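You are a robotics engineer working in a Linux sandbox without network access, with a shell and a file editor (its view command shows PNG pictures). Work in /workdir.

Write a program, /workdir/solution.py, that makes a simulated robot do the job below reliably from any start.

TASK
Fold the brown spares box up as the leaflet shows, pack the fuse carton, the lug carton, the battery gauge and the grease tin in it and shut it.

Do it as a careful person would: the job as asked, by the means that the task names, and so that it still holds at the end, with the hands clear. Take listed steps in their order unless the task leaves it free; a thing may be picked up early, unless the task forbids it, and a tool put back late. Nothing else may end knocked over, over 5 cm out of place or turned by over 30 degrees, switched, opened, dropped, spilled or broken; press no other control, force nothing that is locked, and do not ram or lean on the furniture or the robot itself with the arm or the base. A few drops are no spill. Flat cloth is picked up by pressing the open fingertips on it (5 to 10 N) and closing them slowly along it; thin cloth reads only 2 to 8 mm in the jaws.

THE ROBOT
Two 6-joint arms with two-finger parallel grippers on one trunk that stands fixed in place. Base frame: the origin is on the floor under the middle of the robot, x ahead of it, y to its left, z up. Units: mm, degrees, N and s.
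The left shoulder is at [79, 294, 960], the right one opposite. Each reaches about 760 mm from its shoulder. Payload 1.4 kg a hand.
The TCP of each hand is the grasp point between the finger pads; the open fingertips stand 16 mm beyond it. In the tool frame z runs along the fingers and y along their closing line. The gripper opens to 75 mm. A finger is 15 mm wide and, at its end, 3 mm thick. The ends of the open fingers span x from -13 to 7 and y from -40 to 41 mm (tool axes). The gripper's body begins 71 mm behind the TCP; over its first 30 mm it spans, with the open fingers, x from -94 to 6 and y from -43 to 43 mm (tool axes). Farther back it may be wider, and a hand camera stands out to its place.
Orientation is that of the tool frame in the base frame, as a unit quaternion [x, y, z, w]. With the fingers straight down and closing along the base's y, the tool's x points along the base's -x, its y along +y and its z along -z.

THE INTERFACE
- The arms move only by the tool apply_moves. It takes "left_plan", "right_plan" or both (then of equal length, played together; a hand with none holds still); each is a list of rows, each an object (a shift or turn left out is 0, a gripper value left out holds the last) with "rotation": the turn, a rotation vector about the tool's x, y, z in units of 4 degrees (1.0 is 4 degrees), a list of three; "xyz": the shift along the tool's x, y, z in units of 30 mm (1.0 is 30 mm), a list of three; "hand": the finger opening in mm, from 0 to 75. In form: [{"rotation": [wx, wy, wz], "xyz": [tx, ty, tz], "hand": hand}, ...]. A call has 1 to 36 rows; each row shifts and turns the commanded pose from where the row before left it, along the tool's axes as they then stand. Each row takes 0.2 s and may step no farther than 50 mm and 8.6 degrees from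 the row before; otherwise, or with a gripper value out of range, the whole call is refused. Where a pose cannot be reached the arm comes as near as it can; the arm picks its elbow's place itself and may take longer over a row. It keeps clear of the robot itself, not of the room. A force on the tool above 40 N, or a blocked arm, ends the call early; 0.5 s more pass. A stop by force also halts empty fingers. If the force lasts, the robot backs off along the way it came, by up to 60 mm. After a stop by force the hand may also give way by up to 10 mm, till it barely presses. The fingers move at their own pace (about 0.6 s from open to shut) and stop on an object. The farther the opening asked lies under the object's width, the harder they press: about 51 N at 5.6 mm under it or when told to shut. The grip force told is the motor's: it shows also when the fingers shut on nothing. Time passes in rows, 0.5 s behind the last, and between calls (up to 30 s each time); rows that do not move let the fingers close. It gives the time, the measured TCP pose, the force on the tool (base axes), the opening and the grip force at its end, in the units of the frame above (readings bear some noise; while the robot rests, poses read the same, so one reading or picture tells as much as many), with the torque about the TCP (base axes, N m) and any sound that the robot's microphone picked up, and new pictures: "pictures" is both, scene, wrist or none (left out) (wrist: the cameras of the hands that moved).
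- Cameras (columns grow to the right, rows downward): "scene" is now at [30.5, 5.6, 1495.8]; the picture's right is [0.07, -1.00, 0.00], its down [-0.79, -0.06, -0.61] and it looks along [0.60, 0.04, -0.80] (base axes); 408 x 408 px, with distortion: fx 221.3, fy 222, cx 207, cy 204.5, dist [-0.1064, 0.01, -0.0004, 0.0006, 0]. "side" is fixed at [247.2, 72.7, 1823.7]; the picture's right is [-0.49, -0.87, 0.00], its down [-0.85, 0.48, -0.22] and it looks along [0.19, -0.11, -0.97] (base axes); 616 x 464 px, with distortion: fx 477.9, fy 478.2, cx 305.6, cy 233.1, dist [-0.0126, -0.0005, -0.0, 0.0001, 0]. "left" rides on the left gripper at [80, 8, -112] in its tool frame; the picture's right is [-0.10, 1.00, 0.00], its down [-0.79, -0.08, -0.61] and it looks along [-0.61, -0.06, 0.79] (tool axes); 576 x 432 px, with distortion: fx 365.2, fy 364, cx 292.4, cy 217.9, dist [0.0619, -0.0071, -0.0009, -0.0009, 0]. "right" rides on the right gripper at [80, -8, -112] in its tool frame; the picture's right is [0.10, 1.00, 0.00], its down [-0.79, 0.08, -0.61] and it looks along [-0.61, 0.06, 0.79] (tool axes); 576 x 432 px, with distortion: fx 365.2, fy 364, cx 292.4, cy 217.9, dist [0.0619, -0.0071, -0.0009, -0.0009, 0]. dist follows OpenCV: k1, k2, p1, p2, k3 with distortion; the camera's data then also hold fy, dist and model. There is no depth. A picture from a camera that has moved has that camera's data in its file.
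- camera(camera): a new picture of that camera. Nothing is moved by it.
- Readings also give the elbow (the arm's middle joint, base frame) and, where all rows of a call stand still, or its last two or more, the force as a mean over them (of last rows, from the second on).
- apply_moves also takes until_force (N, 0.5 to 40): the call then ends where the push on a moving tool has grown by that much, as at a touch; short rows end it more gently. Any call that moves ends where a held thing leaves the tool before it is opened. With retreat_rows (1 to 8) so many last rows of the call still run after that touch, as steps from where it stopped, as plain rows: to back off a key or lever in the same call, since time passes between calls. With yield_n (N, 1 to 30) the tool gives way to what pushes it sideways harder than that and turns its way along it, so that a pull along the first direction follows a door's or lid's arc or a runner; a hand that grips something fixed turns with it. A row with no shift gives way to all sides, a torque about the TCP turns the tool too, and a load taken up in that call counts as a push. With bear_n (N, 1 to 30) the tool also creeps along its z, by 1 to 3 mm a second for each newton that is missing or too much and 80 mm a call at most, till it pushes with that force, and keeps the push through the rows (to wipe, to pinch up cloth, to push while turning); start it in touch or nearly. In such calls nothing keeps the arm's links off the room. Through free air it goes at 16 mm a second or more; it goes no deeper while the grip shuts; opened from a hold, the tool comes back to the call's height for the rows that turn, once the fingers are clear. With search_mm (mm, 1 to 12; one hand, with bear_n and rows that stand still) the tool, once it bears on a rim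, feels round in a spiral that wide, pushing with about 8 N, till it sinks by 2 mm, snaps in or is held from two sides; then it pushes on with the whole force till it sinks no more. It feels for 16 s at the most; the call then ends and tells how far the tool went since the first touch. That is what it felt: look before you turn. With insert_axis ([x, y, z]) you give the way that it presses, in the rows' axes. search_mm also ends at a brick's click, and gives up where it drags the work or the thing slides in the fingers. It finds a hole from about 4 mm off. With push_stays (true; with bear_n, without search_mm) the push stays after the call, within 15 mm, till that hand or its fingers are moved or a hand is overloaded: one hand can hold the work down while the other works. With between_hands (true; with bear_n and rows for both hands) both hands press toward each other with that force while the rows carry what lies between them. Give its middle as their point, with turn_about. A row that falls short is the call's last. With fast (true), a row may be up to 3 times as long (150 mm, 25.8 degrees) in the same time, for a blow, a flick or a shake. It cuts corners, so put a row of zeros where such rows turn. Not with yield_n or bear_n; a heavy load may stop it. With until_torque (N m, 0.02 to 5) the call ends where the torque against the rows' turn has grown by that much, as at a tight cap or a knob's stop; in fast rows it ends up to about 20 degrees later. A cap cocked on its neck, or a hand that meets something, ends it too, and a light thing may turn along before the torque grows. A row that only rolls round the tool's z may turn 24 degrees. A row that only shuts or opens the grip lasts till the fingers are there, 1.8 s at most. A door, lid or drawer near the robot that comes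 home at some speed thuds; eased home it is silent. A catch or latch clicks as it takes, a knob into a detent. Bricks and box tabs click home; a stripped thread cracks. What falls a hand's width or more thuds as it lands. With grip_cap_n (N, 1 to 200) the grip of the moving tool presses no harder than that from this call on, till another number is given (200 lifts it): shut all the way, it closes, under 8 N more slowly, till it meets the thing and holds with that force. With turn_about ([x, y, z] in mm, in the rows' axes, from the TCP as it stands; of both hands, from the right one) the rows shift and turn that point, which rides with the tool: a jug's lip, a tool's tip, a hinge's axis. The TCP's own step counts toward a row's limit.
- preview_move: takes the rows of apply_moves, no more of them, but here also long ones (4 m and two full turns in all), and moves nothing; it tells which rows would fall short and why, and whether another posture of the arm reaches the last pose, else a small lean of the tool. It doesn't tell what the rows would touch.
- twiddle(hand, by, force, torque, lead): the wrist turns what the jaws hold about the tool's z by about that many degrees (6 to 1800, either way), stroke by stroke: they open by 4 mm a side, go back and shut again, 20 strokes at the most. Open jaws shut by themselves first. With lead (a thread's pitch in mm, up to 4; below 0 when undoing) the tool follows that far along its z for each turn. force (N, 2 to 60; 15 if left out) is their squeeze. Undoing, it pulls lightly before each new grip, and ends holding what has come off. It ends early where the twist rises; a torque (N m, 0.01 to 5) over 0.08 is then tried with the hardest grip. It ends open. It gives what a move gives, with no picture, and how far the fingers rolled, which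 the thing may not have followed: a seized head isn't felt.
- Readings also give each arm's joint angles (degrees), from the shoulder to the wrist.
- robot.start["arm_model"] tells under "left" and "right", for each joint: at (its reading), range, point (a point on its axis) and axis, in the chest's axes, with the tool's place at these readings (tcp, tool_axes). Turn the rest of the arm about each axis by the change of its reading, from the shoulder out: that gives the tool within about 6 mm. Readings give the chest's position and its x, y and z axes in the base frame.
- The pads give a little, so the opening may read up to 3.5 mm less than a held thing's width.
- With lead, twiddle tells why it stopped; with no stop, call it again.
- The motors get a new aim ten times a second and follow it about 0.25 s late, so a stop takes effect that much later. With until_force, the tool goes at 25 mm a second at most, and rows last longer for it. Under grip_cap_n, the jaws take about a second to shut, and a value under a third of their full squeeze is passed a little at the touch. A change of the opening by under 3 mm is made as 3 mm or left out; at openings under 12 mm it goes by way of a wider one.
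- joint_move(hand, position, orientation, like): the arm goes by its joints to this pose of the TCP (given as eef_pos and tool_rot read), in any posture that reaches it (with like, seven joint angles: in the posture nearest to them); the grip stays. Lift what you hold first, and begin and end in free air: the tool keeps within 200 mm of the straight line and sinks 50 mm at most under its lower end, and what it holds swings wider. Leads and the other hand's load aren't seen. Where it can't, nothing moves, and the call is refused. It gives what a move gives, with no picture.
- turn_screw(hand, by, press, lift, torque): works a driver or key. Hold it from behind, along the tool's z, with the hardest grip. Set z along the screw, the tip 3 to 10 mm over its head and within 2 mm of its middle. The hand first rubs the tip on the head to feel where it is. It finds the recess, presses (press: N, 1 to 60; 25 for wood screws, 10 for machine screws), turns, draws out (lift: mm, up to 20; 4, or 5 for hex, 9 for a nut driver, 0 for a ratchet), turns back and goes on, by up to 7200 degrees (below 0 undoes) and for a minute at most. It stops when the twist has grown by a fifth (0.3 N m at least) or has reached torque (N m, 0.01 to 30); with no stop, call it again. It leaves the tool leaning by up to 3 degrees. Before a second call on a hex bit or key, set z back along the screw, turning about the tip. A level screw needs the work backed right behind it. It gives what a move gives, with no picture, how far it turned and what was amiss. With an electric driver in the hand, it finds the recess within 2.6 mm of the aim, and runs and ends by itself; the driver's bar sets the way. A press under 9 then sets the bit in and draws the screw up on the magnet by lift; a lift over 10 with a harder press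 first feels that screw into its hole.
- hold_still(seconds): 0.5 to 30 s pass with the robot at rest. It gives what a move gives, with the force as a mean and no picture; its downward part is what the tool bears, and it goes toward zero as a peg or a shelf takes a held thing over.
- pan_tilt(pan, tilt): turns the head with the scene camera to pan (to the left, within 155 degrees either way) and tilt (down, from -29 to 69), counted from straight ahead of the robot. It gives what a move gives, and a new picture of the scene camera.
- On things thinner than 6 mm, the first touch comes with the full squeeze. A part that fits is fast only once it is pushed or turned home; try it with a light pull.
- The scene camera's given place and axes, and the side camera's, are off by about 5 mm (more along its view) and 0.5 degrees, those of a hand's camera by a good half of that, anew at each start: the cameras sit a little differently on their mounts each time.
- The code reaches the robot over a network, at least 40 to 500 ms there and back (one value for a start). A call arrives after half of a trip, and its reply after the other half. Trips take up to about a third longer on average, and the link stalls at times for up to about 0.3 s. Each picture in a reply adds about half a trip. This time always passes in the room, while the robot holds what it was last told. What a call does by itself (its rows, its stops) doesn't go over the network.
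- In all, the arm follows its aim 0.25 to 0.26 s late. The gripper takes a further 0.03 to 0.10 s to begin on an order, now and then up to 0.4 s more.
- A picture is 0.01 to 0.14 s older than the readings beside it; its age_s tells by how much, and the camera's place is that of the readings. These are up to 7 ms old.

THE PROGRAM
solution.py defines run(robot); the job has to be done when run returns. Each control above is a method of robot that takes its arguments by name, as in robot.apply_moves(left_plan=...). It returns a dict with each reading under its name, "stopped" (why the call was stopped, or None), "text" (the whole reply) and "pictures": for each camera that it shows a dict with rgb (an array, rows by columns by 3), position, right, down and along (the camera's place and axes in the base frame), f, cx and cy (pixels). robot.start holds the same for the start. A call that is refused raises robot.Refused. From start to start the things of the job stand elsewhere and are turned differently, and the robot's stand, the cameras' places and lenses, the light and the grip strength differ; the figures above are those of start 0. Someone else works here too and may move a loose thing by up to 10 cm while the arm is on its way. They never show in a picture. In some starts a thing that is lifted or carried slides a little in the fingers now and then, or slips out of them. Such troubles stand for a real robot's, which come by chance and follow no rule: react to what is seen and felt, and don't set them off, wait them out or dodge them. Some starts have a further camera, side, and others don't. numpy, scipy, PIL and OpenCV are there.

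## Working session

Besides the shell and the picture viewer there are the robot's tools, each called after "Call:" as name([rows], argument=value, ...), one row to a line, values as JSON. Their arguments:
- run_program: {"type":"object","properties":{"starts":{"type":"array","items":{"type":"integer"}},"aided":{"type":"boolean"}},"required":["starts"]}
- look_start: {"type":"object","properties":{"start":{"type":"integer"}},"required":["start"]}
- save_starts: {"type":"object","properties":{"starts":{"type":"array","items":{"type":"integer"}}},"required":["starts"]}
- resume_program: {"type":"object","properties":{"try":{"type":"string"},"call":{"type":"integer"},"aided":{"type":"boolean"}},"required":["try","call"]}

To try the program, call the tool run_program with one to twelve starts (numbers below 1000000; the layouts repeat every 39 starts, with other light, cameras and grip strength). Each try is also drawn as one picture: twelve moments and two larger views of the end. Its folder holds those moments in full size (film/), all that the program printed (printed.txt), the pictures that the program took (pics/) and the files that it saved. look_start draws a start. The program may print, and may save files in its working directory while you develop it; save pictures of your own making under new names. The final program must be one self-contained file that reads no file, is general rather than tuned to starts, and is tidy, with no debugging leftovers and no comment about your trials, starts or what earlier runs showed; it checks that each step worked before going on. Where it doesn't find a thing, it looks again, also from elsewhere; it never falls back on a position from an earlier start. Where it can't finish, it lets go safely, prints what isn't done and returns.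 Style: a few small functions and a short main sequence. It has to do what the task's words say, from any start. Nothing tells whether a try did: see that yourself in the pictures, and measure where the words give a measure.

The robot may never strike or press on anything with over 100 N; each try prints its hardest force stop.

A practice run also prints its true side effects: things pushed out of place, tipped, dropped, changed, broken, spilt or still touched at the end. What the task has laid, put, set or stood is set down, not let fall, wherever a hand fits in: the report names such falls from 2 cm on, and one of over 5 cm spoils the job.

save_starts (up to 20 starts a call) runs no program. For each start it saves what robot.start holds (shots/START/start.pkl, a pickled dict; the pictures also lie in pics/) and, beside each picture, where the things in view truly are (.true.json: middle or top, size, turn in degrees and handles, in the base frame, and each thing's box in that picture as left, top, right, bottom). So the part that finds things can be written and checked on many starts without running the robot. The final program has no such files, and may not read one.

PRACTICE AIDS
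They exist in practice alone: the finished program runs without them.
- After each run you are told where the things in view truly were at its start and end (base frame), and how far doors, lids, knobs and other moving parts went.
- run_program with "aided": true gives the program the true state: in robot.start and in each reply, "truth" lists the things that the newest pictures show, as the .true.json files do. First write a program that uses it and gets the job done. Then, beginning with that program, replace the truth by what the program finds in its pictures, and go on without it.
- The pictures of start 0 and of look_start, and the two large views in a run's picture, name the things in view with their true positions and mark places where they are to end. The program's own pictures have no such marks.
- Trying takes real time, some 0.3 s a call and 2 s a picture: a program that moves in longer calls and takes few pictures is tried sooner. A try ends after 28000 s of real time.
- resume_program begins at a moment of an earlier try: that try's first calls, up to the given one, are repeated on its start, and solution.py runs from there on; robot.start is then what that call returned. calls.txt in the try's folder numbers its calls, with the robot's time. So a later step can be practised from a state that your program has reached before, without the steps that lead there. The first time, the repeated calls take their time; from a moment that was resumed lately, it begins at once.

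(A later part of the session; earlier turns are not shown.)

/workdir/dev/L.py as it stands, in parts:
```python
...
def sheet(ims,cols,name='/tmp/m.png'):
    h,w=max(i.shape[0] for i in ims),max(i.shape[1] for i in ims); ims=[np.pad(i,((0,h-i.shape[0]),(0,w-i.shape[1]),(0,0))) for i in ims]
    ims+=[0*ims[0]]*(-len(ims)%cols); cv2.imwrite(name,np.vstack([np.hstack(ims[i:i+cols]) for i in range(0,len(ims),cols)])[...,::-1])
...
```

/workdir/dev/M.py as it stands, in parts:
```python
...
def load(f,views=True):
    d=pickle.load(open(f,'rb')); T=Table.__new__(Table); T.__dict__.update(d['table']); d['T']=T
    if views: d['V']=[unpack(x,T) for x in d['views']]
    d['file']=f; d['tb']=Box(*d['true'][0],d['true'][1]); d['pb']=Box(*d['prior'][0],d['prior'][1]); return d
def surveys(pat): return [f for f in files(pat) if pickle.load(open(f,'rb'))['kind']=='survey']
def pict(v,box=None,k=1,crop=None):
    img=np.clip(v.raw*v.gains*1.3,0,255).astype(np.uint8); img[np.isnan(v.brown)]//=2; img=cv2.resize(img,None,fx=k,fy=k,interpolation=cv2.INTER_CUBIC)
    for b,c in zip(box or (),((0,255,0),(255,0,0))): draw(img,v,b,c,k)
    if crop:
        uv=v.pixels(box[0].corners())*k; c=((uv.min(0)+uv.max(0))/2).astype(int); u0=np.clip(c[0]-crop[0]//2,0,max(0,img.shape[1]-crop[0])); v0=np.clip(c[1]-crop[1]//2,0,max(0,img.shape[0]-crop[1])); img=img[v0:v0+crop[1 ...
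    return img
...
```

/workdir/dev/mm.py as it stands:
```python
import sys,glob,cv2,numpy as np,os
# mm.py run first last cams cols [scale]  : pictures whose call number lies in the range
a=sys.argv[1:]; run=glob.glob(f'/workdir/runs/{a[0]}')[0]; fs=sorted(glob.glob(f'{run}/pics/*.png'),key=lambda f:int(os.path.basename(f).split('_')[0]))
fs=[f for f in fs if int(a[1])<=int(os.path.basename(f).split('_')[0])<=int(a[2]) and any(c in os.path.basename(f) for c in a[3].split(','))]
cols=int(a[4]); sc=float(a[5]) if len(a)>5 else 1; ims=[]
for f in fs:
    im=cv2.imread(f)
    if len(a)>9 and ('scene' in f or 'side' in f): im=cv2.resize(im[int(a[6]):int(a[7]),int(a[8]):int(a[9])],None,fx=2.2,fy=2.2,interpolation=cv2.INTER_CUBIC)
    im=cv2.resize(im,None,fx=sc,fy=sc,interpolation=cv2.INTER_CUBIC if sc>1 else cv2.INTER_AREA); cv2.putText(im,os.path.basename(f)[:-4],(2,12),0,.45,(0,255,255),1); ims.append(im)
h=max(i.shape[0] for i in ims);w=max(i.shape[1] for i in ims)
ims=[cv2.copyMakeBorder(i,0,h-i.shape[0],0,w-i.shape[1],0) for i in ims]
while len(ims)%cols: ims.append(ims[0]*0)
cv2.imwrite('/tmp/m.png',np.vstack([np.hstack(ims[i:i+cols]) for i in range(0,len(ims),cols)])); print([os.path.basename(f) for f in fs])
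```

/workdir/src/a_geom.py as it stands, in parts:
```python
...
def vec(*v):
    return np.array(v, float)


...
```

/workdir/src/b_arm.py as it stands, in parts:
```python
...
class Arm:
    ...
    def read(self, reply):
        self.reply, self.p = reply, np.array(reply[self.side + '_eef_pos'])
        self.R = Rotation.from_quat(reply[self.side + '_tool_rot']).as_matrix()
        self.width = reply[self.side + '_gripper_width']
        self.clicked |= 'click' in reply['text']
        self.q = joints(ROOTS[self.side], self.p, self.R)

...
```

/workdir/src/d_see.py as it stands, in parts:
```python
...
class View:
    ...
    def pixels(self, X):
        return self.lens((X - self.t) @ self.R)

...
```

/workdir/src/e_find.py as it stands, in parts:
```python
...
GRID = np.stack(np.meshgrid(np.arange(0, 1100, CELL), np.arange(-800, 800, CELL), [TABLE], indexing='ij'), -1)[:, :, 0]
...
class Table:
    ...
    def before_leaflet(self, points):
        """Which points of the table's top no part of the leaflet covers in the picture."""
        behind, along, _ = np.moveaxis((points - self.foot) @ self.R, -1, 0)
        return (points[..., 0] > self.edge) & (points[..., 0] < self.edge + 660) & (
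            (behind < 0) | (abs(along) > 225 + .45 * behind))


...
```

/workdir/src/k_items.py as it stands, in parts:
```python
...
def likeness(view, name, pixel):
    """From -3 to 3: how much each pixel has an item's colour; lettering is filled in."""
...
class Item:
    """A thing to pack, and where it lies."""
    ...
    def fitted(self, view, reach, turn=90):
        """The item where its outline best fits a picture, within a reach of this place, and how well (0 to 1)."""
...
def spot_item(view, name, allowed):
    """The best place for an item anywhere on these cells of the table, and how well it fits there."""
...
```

```bash
cd /workdir; for s in 69 61; do echo "== $s"; dev/q 094 $s 260 | grep -v '^  ' | tail -22; done; for s in 58 60 63 68 70 71 73 75 76 77; do echo "== $s"; dev/q 094 $s 300 | grep -E '!!|again|thud|raising the lid|^ end'; done
```

```text
== 69
 cal l 0.64 cal r 0.61 frame [-3.9 -2.6 0.5] edge 230.0 [401,118,140]
65 t160 P left side l [24 -1] L-1,0 w42>21 d-5>-5 [] {ls=8}
79 t189 P left side l [24 -1] L-2,0 w45>43 d0>1 [ls=10] {ls=27}
93 t215 P left side l [24 -1] L-1,0 w39>36 d1>2 [399,123,141 ls=30]
107 t240 P left side l [ 0 -1] L0,1 w11>3 d2>2 [ls=33] {ls=59}
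121 t267 F left side r [-118 30 -15 1] L0,1 [395,129,142 lfe=-20 ls=88] {lbe=-20}
136 t307 P right side l [24 -1] L-1,0 w56>18 d9>6 [393,132,142 rs=21] {lbe=-20}
150 t335 P right side l [24 -1] L-1,0 w48>35 d5>1 [rs=37] {lbe=-20}
164 t360 F right side r [118 -30 30 -1] L0,0 [402,133,142 rfe=-19 rbe=-19 rs=87] {lbe=-20}
179 t403 F right front ear l [ 123 -108 75 -1] [-60 170 3.] L0,0 L1,-1 [rfe=85 lbe=-20]
201 t479 F left back ear l [-123 108 75 1] [-60 240 3.] L-2,-2 L-1,-2 [408,132,141] {lbe=85}
223 t547 SLIDE l 1 [418 51 6.] L0,0 s14/3 s15/3 s15/3 s14/3 s14/3 s15/3 s14/3 s7/2 s8/2 s8/2 s8/2 s8/2 s9/2 s9/1 s7/2 s7/1 s6/1 s7/1 s8/1 s7/1 [418,51,5 lbe=84]
255 t612 F left front ear l [-123 -116 -105 1] [ -0 -100 3.] L0,2 !!261 left hand out of reach, : row 22 (row 22: the arm would meet the other arm; short by 24.0 mm and 2.0 degrees) again: a move was cut short: out of reach []
275 t656 F right back ear l [125 103 -55 -1] [ -60 -100 3.] L0,3 L1,1 [rbe=85] {rbe=90}
297 t724 F left front ear l [-123 -116 -105 1] [ -0 -100 3.] L-1,2 !!303 left hand out of reach, : row 22 (row 22: the arm would meet the other arm; short by 21.0 mm and 2.0 degrees) again: a move was cut short: out of reach [] {rbe=90}
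317 t767 F left front ear l [-123 -116 -105 1] [ -0 -100 3.] L-1,2 !!323 left hand out of reach, : row 22 (row 22: the arm would meet the other arm; short by 28.0 mm and 3.0 degrees) again: a move was cut short: out of reach [] {rbe=90}
 if not advance(world, tasks):
 note(world, move) #DEV
AssertionError
== 61
432 t1059 P left wing r [15 -1] L0,1 w35>33 d-1>-2 [lw=28] {lw=33}
446 t1084 P left wing r [ 0 -1] L1,1 w33>31 d-2>-2 [lw=32] {lw=37}
460 t1109 P flap r [-15 -1] L1,1 w38>35 d0>2 [flap=19]
474 t1134 P flap r [-15 -1] L1,1 w36>30 d-2>0 [340,14,168 flap=37]
488 t1160 SLIDE r -1 [ 546 41 -311.] L1,2 s9/1 s12/1 s12/1 s17/1 s15/1 s16/2 s15/1 s15/1 s14/1 s15/1 s9/1 s11/1 s11/1 s11/1 s10/0 s10/0 s11/0 [561,21,49]
517 t1231 P right wing l [0 1] L-1,2 w40>35 d2>1 [rw=23] {rw=20}
531 t1258 P right wing l [-15 1] L0,0 w34>28 d-1>-1 [rw=41] {rw=38}
545 t1285 P left wing l [ 0 -1] L-2,-2 w29>3 d1>-1 [558,20,50 lw=58]
559 t1312 F right wing l [111 211 0 -1] L0,0 [562,27,49 rw=93] {rw=90}
574 t1368 F left wing l [-111 211 -30 1] L-1,-2 [577,25,48 lw=88]
589 t1426 SLIDE r -1 [ 444 47 -356.] L-1,1 s13/2 s13/2 s14/2 s15/2 s15/2 s16/2 s14/2 s16/3 [447,36,3 ls=92]
609 t1480 raising the lid l [ 0 287 30 -1] [-45 -25 3.] L-2,1 L0,1 lift [-1 2 2.] lift [0 2 2.] [rbe=87 lbe=87 ls=90 bw=18 flap=43] {bat off 614}
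630 t1534 raising the back wall l [ 0 1 15] [ 0 -10 3.] L-2,-1 L-2,1 [rbe=90 lbe=90 bw=40 lid=8] {lbe=84 bat off 615}
646 t1581 packing the fuse carton l [180 0] look_at [-4 -0 0.] 740.0 1.00 L-1,-1 v-2 v-2 v3 packed [-0 2 -1.] 0.89 [] {lbe=84 bat off 615}
669 t1633 packing the lug carton l [180 0] look_at [-6 0 -1.] 740.0 1.00 L0,0 v4 v-3 v-1 packed [2 1 0.] 0.82 [] {lbe=84 bat off 615}
692 t1688 packing the grease tin r [ 0 -30] look_at [-0 2 0.] 736.0 0.93 L-2,0 v-1 v0 v-2 packed [-1 -3 0.] 0.60 [] {lbe=84 bat off 615}
714 t1733 ASIDE battery gauge [352 544 0.] look_at [102 -29 -2.] 740.0 0.35 again: the battery gauge is not where it was [] {lbe=84 views11} again: the battery gauge is nowhere to be seen [] {lbe=84 views11} again: the battery gauge is nowhere to be seen [
 if not advance(world, tasks):
 world.survey()
 try: RealWorld.survey(s)
 raise Trouble('the %s is nowhere to be seen' % name)
<run_path>.Trouble: the battery gauge is nowhere to be seen
== 58
190 t468 P right side r [ 0 -1] L0,0 !!197 row 3 (right hand): 40 N AGAIN []
623 t1561 raising the lid l [ 0 287 30 -1] [-45 30 3.] L0,0 L1,1 lift [-3 -0 -1.] lift [-3 0 -0.] [320,-133,-39 rbe=88 lbe=88 bw=20 flap=46] {lbe=82}
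 end[311,-50,6 iw=98 wt=83 fw=90 rfe=90 lfe=90 rbe=90 lbe=90 rs=90 ls=90 bw=88 lid=95 flap=83 rw=92 lw=89]
== 60
666 t1644 raising the lid r [ 0 287 -45 1] [0 0 3.] L0,-1 L0,-1 lift [ 7 -4 -5.] lift [ 6 -4 1.] [rbe=88 lbe=88 bw=21 flap=46] {flap=41}
 end[356,63,178 iw=98 wt=82 fw=90 rfe=90 lfe=90 rbe=90 lbe=90 rs=91 ls=90 bw=90 lid=95 flap=84 rw=91 lw=91]
== 63
760 t2017 raising the lid r [-30 287 -45 1] [45 -0 3.] L2,0 L2,0 lift [ 6 -3 2.] lift [ 6 -2 4.] [rs=90 flap=47] {e2,4,1 rs=96 bw=22}
 end[416,61,172 iw=100 wt=80 fw=90 rfe=90 lfe=90 rbe=90 lbe=90 rs=90 ls=90 bw=89 lid=95 flap=84 rw=92 lw=92]
== 68
63 t168 ASIDE grease tin [ 416 -448 0.] look_at [-1 -0 0.] 740.0 0.88 ~ again: the grease tin is not in the fingers []
634 t1624 raising the lid r [-30 287 -30 1] [45 -0 3.] L-1,0 L0,1 lift [ 8 -6 -5.] lift [ 6 -5 -1.] [rbe=88 ls=89 bw=26 flap=48] {bw=21 lid=8 flap=43}
741 t1891 packing the grease tin r [180 0] look_at [-5 -2 0.] 740.0 0.88 again: the grease tin is not in the fingers [] {flap=43}
 end[394,20,174 iw=100 wt=79 fw=90 rfe=90 lfe=90 rbe=90 lbe=90 rs=91 ls=90 bw=88 lid=94 flap=85 rw=93 lw=92]
== 70
617 t1443 raising the lid r [-30 287 -30 1] [0 0 3.] L-1,-2 L0,-1 lift [ 4 -1 -2.] lift [ 3 -1 -2.] [bw=18 flap=46]
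 end[390,49,176 iw=97 wt=83 fw=90 rfe=90 lfe=90 rbe=90 lbe=90 rs=91 ls=90 bw=91 lid=95 flap=84 rw=92 lw=91]
== 71
621 t1540 raising the lid r [ 0 287 -30 1] [45 0 3.] L-2,-1 L-1,-1 lift [ 0 1 -0.] lift [-1 1 0.] [rbe=87 bw=16 lid=6] {bw=21 lid=-0}
 end[439,-35,168 iw=98 wt=81 fw=90 rfe=90 lfe=90 rbe=90 lbe=90 rs=91 ls=90 bw=88 lid=95 flap=85 rw=90 lw=92]
== 73
582 t1393 raising the lid l [ 30 287 30 -1] [-45 -25 3.] L1,0 L0,0 lift [-7 -4 -3.] lift [-5 -4 -0.] [rbe=88 bw=21 flap=50]
664 t1595 packing the battery gauge r [90 0] look_at [-1 -1 1.] 740.0 0.92 again: the battery gauge is not in the fingers []
 end[437,30,14 iw=100 wt=80 fw=90 rfe=90 lfe=90 rbe=90 lbe=90 rs=90 ls=90 bw=88 lid=95 flap=87 rw=92 lw=92]
== 75
563 t1396 raising the lid l [ 30 287 30 -1] [-45 0 3.] L0,1 L0,0 lift [-5 -3 -2.] lift [-4 -3 -1.] [rbe=88 lbe=87 bw=19 flap=45] {flap=34}
599 t1495 packing the fuse carton l [180 0] look_at [-3 4 0.] 740.0 1.00 ~ *thud L0,-1 again: the fuse carton is not in the fingers []
629 t1566 TOW l [588 213.] [-61 51.] L2,1 [429,51,24 bw=33 lid=6] {e3,-8,-8 bw=40 fus off 86 views6} again: the box cannot be made out [] {e3,-8,-8 bw=40 fus off 86 views6} again: the box cannot be made out [] {e3,-8,-8 bw=40 fus off 86 views6} again: the box cannot be made out [] {e3,-8,-8 bw=40 
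 end[417,38,25 iw=99 wt=80 fw=90 rfe=90 lfe=90 rbe=90 lbe=91 rs=90 ls=89 bw=88 lid=95 flap=88 rw=92 lw=93]
== 76
604 t1526 raising the lid l [ 0 287 30 -1] [0 0 3.] L2,2 L3,1 lift [-7 2 -3.] lift [-6 3 -3.] [rs=89 flap=42] {bw=15}
 end[307,-51,3 iw=97 wt=82 fw=90 rfe=90 lfe=90 rbe=90 lbe=90 rs=90 ls=91 bw=90 lid=95 flap=84 rw=92 lw=92]
== 77
 cal l 0.70 !!54 right hand out of reach, : row 13 (row 13: the arm would meet the robot's body; short by 5.0 mm and 3.0 degrees) !!57 right hand out of reach, : row 1 (row 1: the arm would meet the robot's body; short by 5.0 mm and 5.0 degrees) cal r 0.59 frame [12 -0.7 0.7] edge 206.0 [343,-5,-16
485 t1177 P left wing l [ 0 -1] L-1,0 !!490 left hand out of reach, : row 1 (row 1: the arm would meet the robot's body; short by 3.0 mm and 1.0 degrees) again: a move was cut short: out of reach [347,-115,-5]
513 t1231 P left wing l [15 -1] L-1,1 !!518 left hand out of reach, : row 1 (row 1: the arm would meet the robot's body; short by 3.0 mm and 1.0 degrees) again: a move was cut short: out of reach []
616 t1502 raising the lid l [ 0 287 15 -1] [0 0 3.] L-2,1 L-3,-1 lift [-2 -1 3.] lift [-0 0 3.] [286,-103,-36 rbe=87 flap=47] {bw=19}
 end[315,-63,9 iw=94 wt=85 fw=89 rfe=90 lfe=90 rbe=90 lbe=90 rs=90 ls=90 bw=90 lid=95 flap=84 rw=90 lw=90]
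```

```bash
cd /workdir && dev/q 094 75 1200 | grep -v '^  ' | sed -n '/^599/,$p'; dev/q 094 61 300 | grep -v '^  ' | head -8;  dev/q 094 61 900 | grep '^714'; dev/q 094 68 400 | grep -A2 -E '^(63|741) '; dev/q 094 73 400 | grep -A2 '^664'; dev/q 094 77 400 | grep -E '^(4[6-9].|5[0-4].) '; python3 dev/mm.py 094_start61 80 130 scene 4 1; ls runs/094_start61/pics | grep scene.png | tail -12 | tr '\n' ' '
```

```text
599 t1495 packing the fuse carton l [180 0] look_at [-3 4 0.] 740.0 1.00 ~ *thud L0,-1 again: the fuse carton is not in the fingers []
619 t1542 TOW l [663 186.] [-75 27.] L3,-1 []
629 t1566 TOW l [588 213.] [-61 51.] L2,1 [429,51,24 bw=33 lid=6] {e3,-8,-8 bw=40 fus off 86 views6} again: the box cannot be made out [] {e3,-8,-8 bw=40 fus off 86 views6} again: the box cannot be made out [] {e3,-8,-8 bw=40 fus off 86 views6} again: the box cannot be made out [] {e3,-8,-8 bw=40 fus off 86 views6} again: the box cannot be made out [] {e3,-8,-8 bw=40 fus off 86 views6} again: the box cannot be made out [] {e3,-8,-8 bw=40 fus off 86 views6} again: the box cannot be made out [] {e-0,5,1 iw=84 wt=69 rfe=76 lfe=84 rbe=106 lbe=103 bw=38 lid=1 flap=57 rw=79 lw=103}
675 t1586 packing the fuse carton l [180 0] look_at [ 3 -2 0.] 740.0 1.00 L1,1 v-4 v-4 v-1 packed [ 2 2 -0.] 0.92 [lbe=88] {e1,5,1 iw=84 wt=69 rfe=76 lfe=84 rbe=106 lbe=103 bw=38 lid=1 flap=57 rw=79 lw=103}
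698 t1859 packing the lug carton l [180 -15] look_at [-1 0 -2.] 740.0 0.97 L0,7 v-6 v-5 v-2 packed [-1 3 -0.] 0.79 [rbe=86] {e1,5,0 iw=84 wt=69 rfe=76 lfe=84 rbe=106 lbe=103 bw=38 lid=1 flap=57 rw=79 lw=103}
720 t1903 packing the battery gauge r [270 0] look_at [-1 -1 2.] 740.0 0.92 L0,5 v-3 v2 v2 packed [ 0 -1 -0.] 0.81 [] {e1,5,0 iw=84 wt=69 rfe=76 lfe=84 rbe=106 lbe=103 bw=38 lid=1 flap=57 rw=79 lw=103}
743 t1947 SLIDE l -1 [426 41 26.] L0,3 s12/1 s12/1 [418,39,26] {e2,5,-0 iw=84 wt=69 rfe=76 lfe=83 rbe=106 lbe=103 bw=38 lid=1 flap=57 rw=79 lw=103}
757 t1986 packing the grease tin r [ 0 -30] look_at [-2 1 0.] 740.0 0.87 L1,6 v-1 v-0 v-0 packed [-1 -0 0.] 0.60 [ls=89] {e2,5,-0 iw=84 wt=69 rfe=76 lfe=83 rbe=106 lbe=103 bw=38 lid=1 flap=57 rw=79 lw=103}
780 t2035 shutting the lid l [ 0 1 -15] [-46 -36 22.] L-1,5 L-1,5 L-2,2
 794 bw90 lid37 flap35 box [ 2 -2.] 1 A [ 41 101.] B [-109 113.] edge [-48 175.] [126 64.] L-4,2
 797 bw90 lid56 flap36 box [ 4 -2.] 2 A [27 85.] B [-110 113.] edge [-83 126.] [146 63.] L-4,0
 800 bw90 lid64 flap36 box [4 0.] 1 A [23 78.] B [-110 113.] edge [-92 105.] [152 60.]
 803 bw90 lid64 flap45 box [4 0.] 1 A [23 78.] B [-93 75.] edge [-89 100.] [-1 11 1 0 0 1.]
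 805 bw90 lid64 flap46 box [4 0.] 1 A [24 78.] B [-93 75.] edge [-89 99.] [-1 10 2 1 0 2.]
 807 bw90 lid64 flap46 box [4 0.] 1 A [24 78.] B [-93 75.] edge [-89 99.] [-1 10 2 1 0 3.]
 809 bw90 lid64 flap47 box [3 1.] 0 A [24 78.] B [-93 75.] edge [-88 99.] [-0 10 1 1 0 4.]
 811 bw90 lid62 flap52 box [3 1.] 0 A [24 80.] B [-91 76.] edge [-86 100.] [0 8 1 1 1 5.]
 813 bw90 lid62 flap57 box [3 1.] 0 A [24 80.] B [-89 74.] edge [-85 98.] [0 6 3 1 2 6.]
 815 bw90 lid60 flap74 box [3 1.] 0 A [25 81.] B [-78 70.] edge [-75 94.] [ 1 0 -1 3 3 5.]
 817 bw89 lid60 flap84 box [3 1.] 0 A [26 82.] B [-71 66.] edge [-69 91.] [ 1 -0 -3 3 4 5.]
 819 bw89 lid60 flap104 box [3 1.] 0 A [26 82.] B [-61 60.] edge [-57 86.] [ 1 -4 -1 3 4 5.]
 821 bw91 lid92 flap88 box [ 2 -0.] 0 A [20 50.] B [-44 64.] edge [-67 3.] [ 2 -17 -4 6 -3 4.]
 825 bw91 lid92 flap88 box [ 2 -0.] 0 A [19 50.] B [-113 118.] edge [-67 3.] [180 58.] [rbe=90 lbe=91 bw=88 lid=95 flap=88] {iw=84 wt=69 rfe=76 lfe=83 rbe=106 lbe=103 flap=62 rw=79 lw=103}
 end[417,38,25 iw=99 wt=80 fw=90 rfe=90 lfe=90 rbe=90 lbe=91 rs=90 ls=89 bw=88 lid=95 flap=88 rw=92 lw=93]
 cal l 0.78 cal r 0.53 frame [-6 1.3 0.8] edge 274.0 [494,141,-180]
63 t150 ASIDE fuse carton [384 480 0.] look_at [ 0 -0 -3.] 740.0 1.00 v0 []
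79 t191 ASIDE battery gauge [416 576 0.] look_at [ 2 -3 -4.] 740.0 0.91 v0 []
96 t233 TOW l [488 192.] [-120 -13.] r [491 -78.] [-50 -3.] L0,0 L0,0 [429,137,-175]
112 t270 TOW l [427 92.] [-82 -28.] L0,1 [364,112,-175]
122 t296 P left side l [0 1] L-1,-1 w46>43 d1>-0 [ls=20]
136 t323 P left side l [-24 1] L0,0 w42>35 d1>0 [ls=41]
150 t351 F left side l [-118 0 0 -1] L-1,-2 [370,110,-175 lfe=-26 ls=89] {lbe=-24}
63 t168 ASIDE grease tin [ 416 -448 0.] look_at [-1 -0 0.] 740.0 0.88 ~ again: the grease tin is not in the fingers []
81 t212 TOW l [405 24.] [-51 -96.] L-3,0 [380,-10,166]
91 t236 TOW r [366 -54.] [ -8 -33.] L-1,-1 [376,-37,165]
--
741 t1891 packing the grease tin r [180 0] look_at [-5 -2 0.] 740.0 0.88 again: the grease tin is not in the fingers [] {flap=43}
754 t1918 packing the grease tin r [180 -15] look_at [-3 -2 0.] 736.0 0.91 L2,1 v-3 v-4 v1 packed [0 3 0.] 0.56 [] {flap=43}
777 t1971 shutting the lid r [ 0 -1 0] [ 32 -24 22.] L1,0 L1,4 L0,0
664 t1595 packing the battery gauge r [90 0] look_at [-1 -1 1.] 740.0 0.92 again: the battery gauge is not in the fingers []
677 t1622 packing the battery gauge r [ 90 -15] look_at [-1 -2 0.] 740.0 0.89 L0,3 v-1 v-1 v2 packed [-1 3 -1.] 0.88 []
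700 t1669 packing the grease tin r [ 0 -30] look_at [3 2 0.] 736.0 0.88 L-1,2 v-2 v-1 v-1 packed [-2 -2 0.] 0.56 []
471 t1150 P right wing l [15 1] L0,2 w36>31 d1>0 [rw=37]
485 t1177 P left wing l [ 0 -1] L-1,0 !!490 left hand out of reach, : row 1 (row 1: the arm would meet the robot's body; short by 3.0 mm and 1.0 degrees) again: a move was cut short: out of reach [347,-115,-5]
499 t1202 P left wing l [-15 -1] L-1,0 w44>35 d6>1 [lw=18]
513 t1231 P left wing l [15 -1] L-1,1 !!518 left hand out of reach, : row 1 (row 1: the arm would meet the robot's body; short by 3.0 mm and 1.0 degrees) again: a move was cut short: out of reach []
527 t1255 P left wing l [ 0 -1] L-1,1 w36>30 d2>1 [lw=36]
541 t1284 P flap l [0 1] L-2,1 w40>35 d3>2 [flap=24]
['097_scene.png', '117_scene.png']
921_scene.png 923_scene.png 932_scene.png 941_scene.png 943_scene.png 952_scene.png 961_scene.png 963_scene.png 972_scene.png 981_scene.png 983_scene.png 992_scene.png 
```

View /workdir/runs/094_start61/film.png

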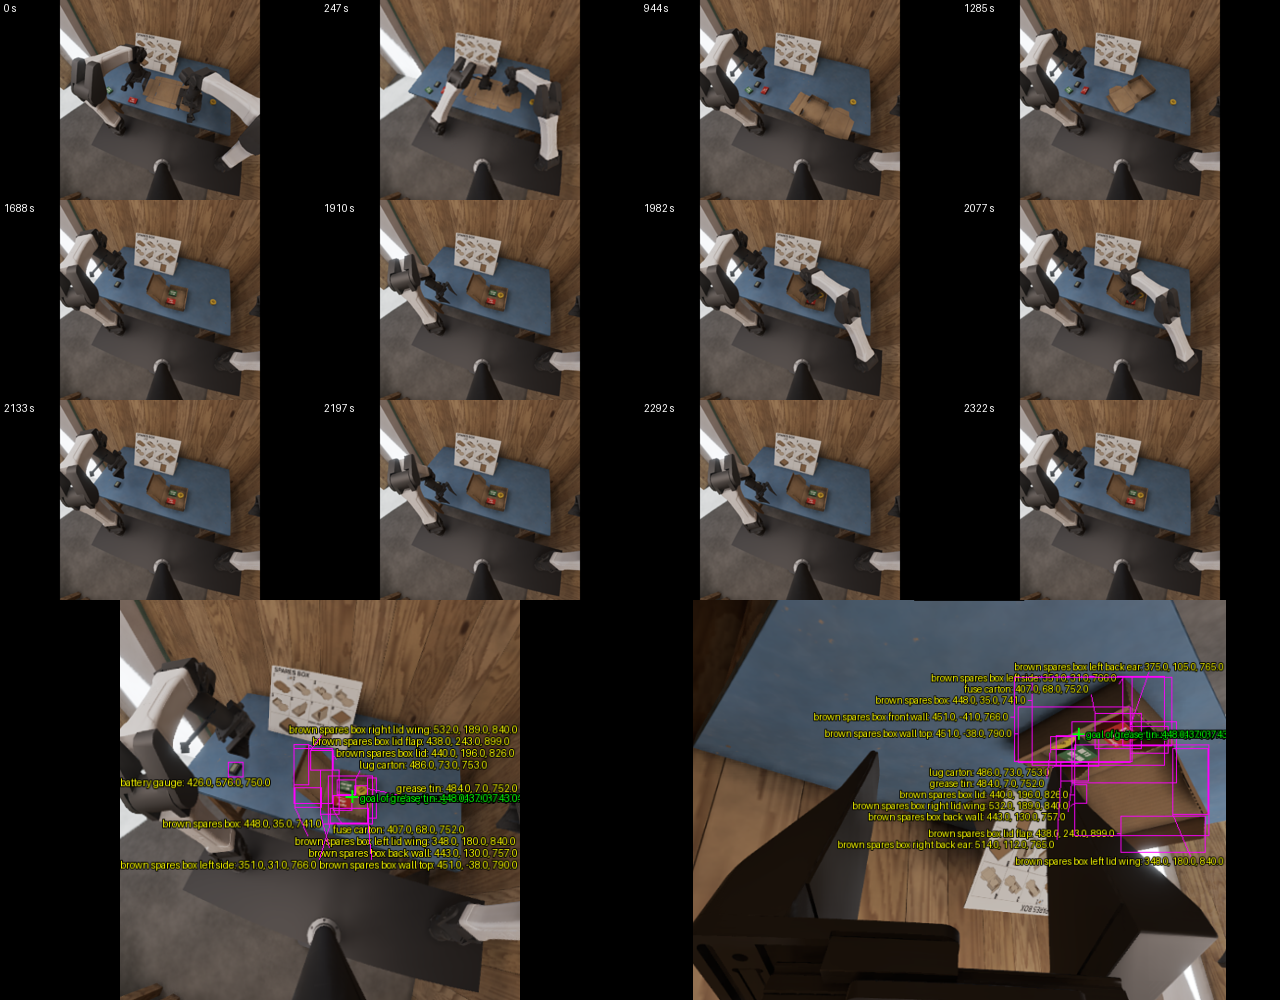

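```bash
cd /workdir/dev && cat > d67.py <<'E'
exec(open('M.py').read())
S=surveys('094_start61'); n='battery gauge'; ims=[]
for f in S[:4]+S[-14:-8]+S[-2:]:
    d=load(f); tr=d['items'][n]; out=[]
    for v in d['V']:
        it,fit=spot_item(v,n,d['T'].before_leaflet(GRID)); _,ft=Item(n,*tr).fitted(v,12,30)
        out.append('%s:%.2f(%d,%d)/%.2f'%((v.side or 'h')[0],fit,it.x,it.y,ft))
    print(f[-8:],d['doing'][:18],tr.round(),*out)
    if f in (S[2],S[-13],S[-1]):
        for v in [v for v in d['V'] if not v.side]:
            u,w=v.pixels(vec(*tr[:2],750)).astype(int); c=lambda a:a[w-30:w+30,u-30:u+30]
            ims.append(cv2.resize(c(pict(v)),None,fx=4,fy=4,interpolation=0)); L=np.nan_to_num(likeness(v,n,3.5),nan=-3); ims.append(cv2.resize(np.dstack([c((L*40+128).astype(np.uint8))]*3),None,fx=4,fy=4,interpolation=0))
sheet(ims,4)
E
OMP_NUM_THREADS=1 python3 d67.py
```

```text
0063.pkl  [ 323. -112.   33.] h:0.94(322,-110)/0.94 l:0.51(318,-98)/0.51 r:0.69(320,-121)/0.69
0079.pkl ASIDE fuse carton  [ 323. -112.   33.] h:0.94(322,-110)/0.94 l:0.43(319,-99)/0.44 r:0.68(319,-120)/0.68
0096.pkl ASIDE battery gaug [414. 576.  -1.] h:0.46(419,578)/0.46 l:0.22(892,-332)/0.30 r:0.55(394,478)/0.14
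0112.pkl TOW l [488. 192.]  [414. 576.  -1.] h:0.51(420,578)/0.51 l:0.19(892,-331)/0.30 r:0.54(399,482)/0.15
0692.pkl DO packing the lug [414. 576.  -1.] h:0.52(425,580)/0.52 l:0.41(539,-49)/0.30 r:0.54(371,-36)/0.11
0714.pkl DO packing the gre [414. 576.  -1.] h:0.52(424,579)/0.52 l:0.42(540,-53)/0.30 r:0.52(372,-38)/0.12
0740.pkl ASIDE battery gaug [414. 576.  -1.] h:0.49(426,580)/0.49 l:0.35(534,-49)/0.30 r:0.53(372,-37)/0.12 l:0.46(482,72)/0.30 l:0.44(491,84)/0.30 l:0.29(625,176)/0.30 h:0.42(527,-449)/0.30 r:0.47(481,75)/0.54 r:0.34(487,54)/0.30 r:0.51(339,-11)/0.30 h:0.52(616,-256)/0.46
0760.pkl ASIDE battery gaug [414. 576.  -1.] h:0.47(693,-439)/0.46 l:0.35(535,-47)/0.30 r:0.54(372,-37)/0.11 l:0.45(482,72)/0.30 l:0.42(585,392)/0.30 l:0.27(472,160)/0.30 h:0.42(688,-447)/0.30 r:0.46(481,75)/0.51 r:0.35(488,54)/0.30 r:0.51(339,-11)/0.30 h:0.54(615,-255)/0.46
0780.pkl ASIDE battery gaug [414. 576.  -1.] h:0.48(694,-440)/0.46 l:0.40(538,-52)/0.30 r:0.52(372,-37)/0.07 l:0.45(482,71)/0.30 l:0.45(489,84)/0.30 l:0.38(624,111)/0.30 h:0.46(691,-439)/0.30 r:0.51(489,67)/0.50 r:0.37(488,54)/0.30 r:0.52(485,92)/0.30 h:0.56(614,-254)/0.45
0800.pkl ASIDE battery gaug [414. 576.  -1.] h:0.47(428,581)/0.46 l:0.42(538,-53)/0.30 r:0.54(371,-36)/0.13 l:0.45(482,72)/0.30 l:0.46(603,356)/0.30 l:0.25(426,157)/0.30 h:0.45(695,-444)/0.30 r:0.46(481,75)/0.53 r:0.49(571,-45)/0.30 r:0.52(485,93)/0.30 h:0.55(617,-258)/0.46
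0940.pkl ASIDE battery gaug [414. 576.  -1.] h:0.49(424,579)/0.49 l:0.36(539,-52)/0.30 r:0.55(372,-37)/0.05 l:0.45(482,72)/0.30 l:0.42(594,386)/0.30 l:0.22(457,150)/0.30 h:0.45(695,-439)/0.30 r:0.46(482,74)/0.53 r:0.33(520,86)/0.30 r:0.51(341,-12)/0.30 h:0.55(614,-252)/0.47
0960.pkl ASIDE battery gaug [414. 576.  -1.] h:0.47(428,581)/0.46 l:0.32(535,-49)/0.30 r:0.56(372,-38)/0.05 l:0.44(482,72)/0.30 l:0.47(490,84)/0.30 l:0.24(464,151)/0.30 h:0.46(694,-440)/0.30 r:0.50(490,67)/0.54 r:0.48(574,-46)/0.30 r:0.53(338,-11)/0.30 h:0.54(611,-249)/0.49
```

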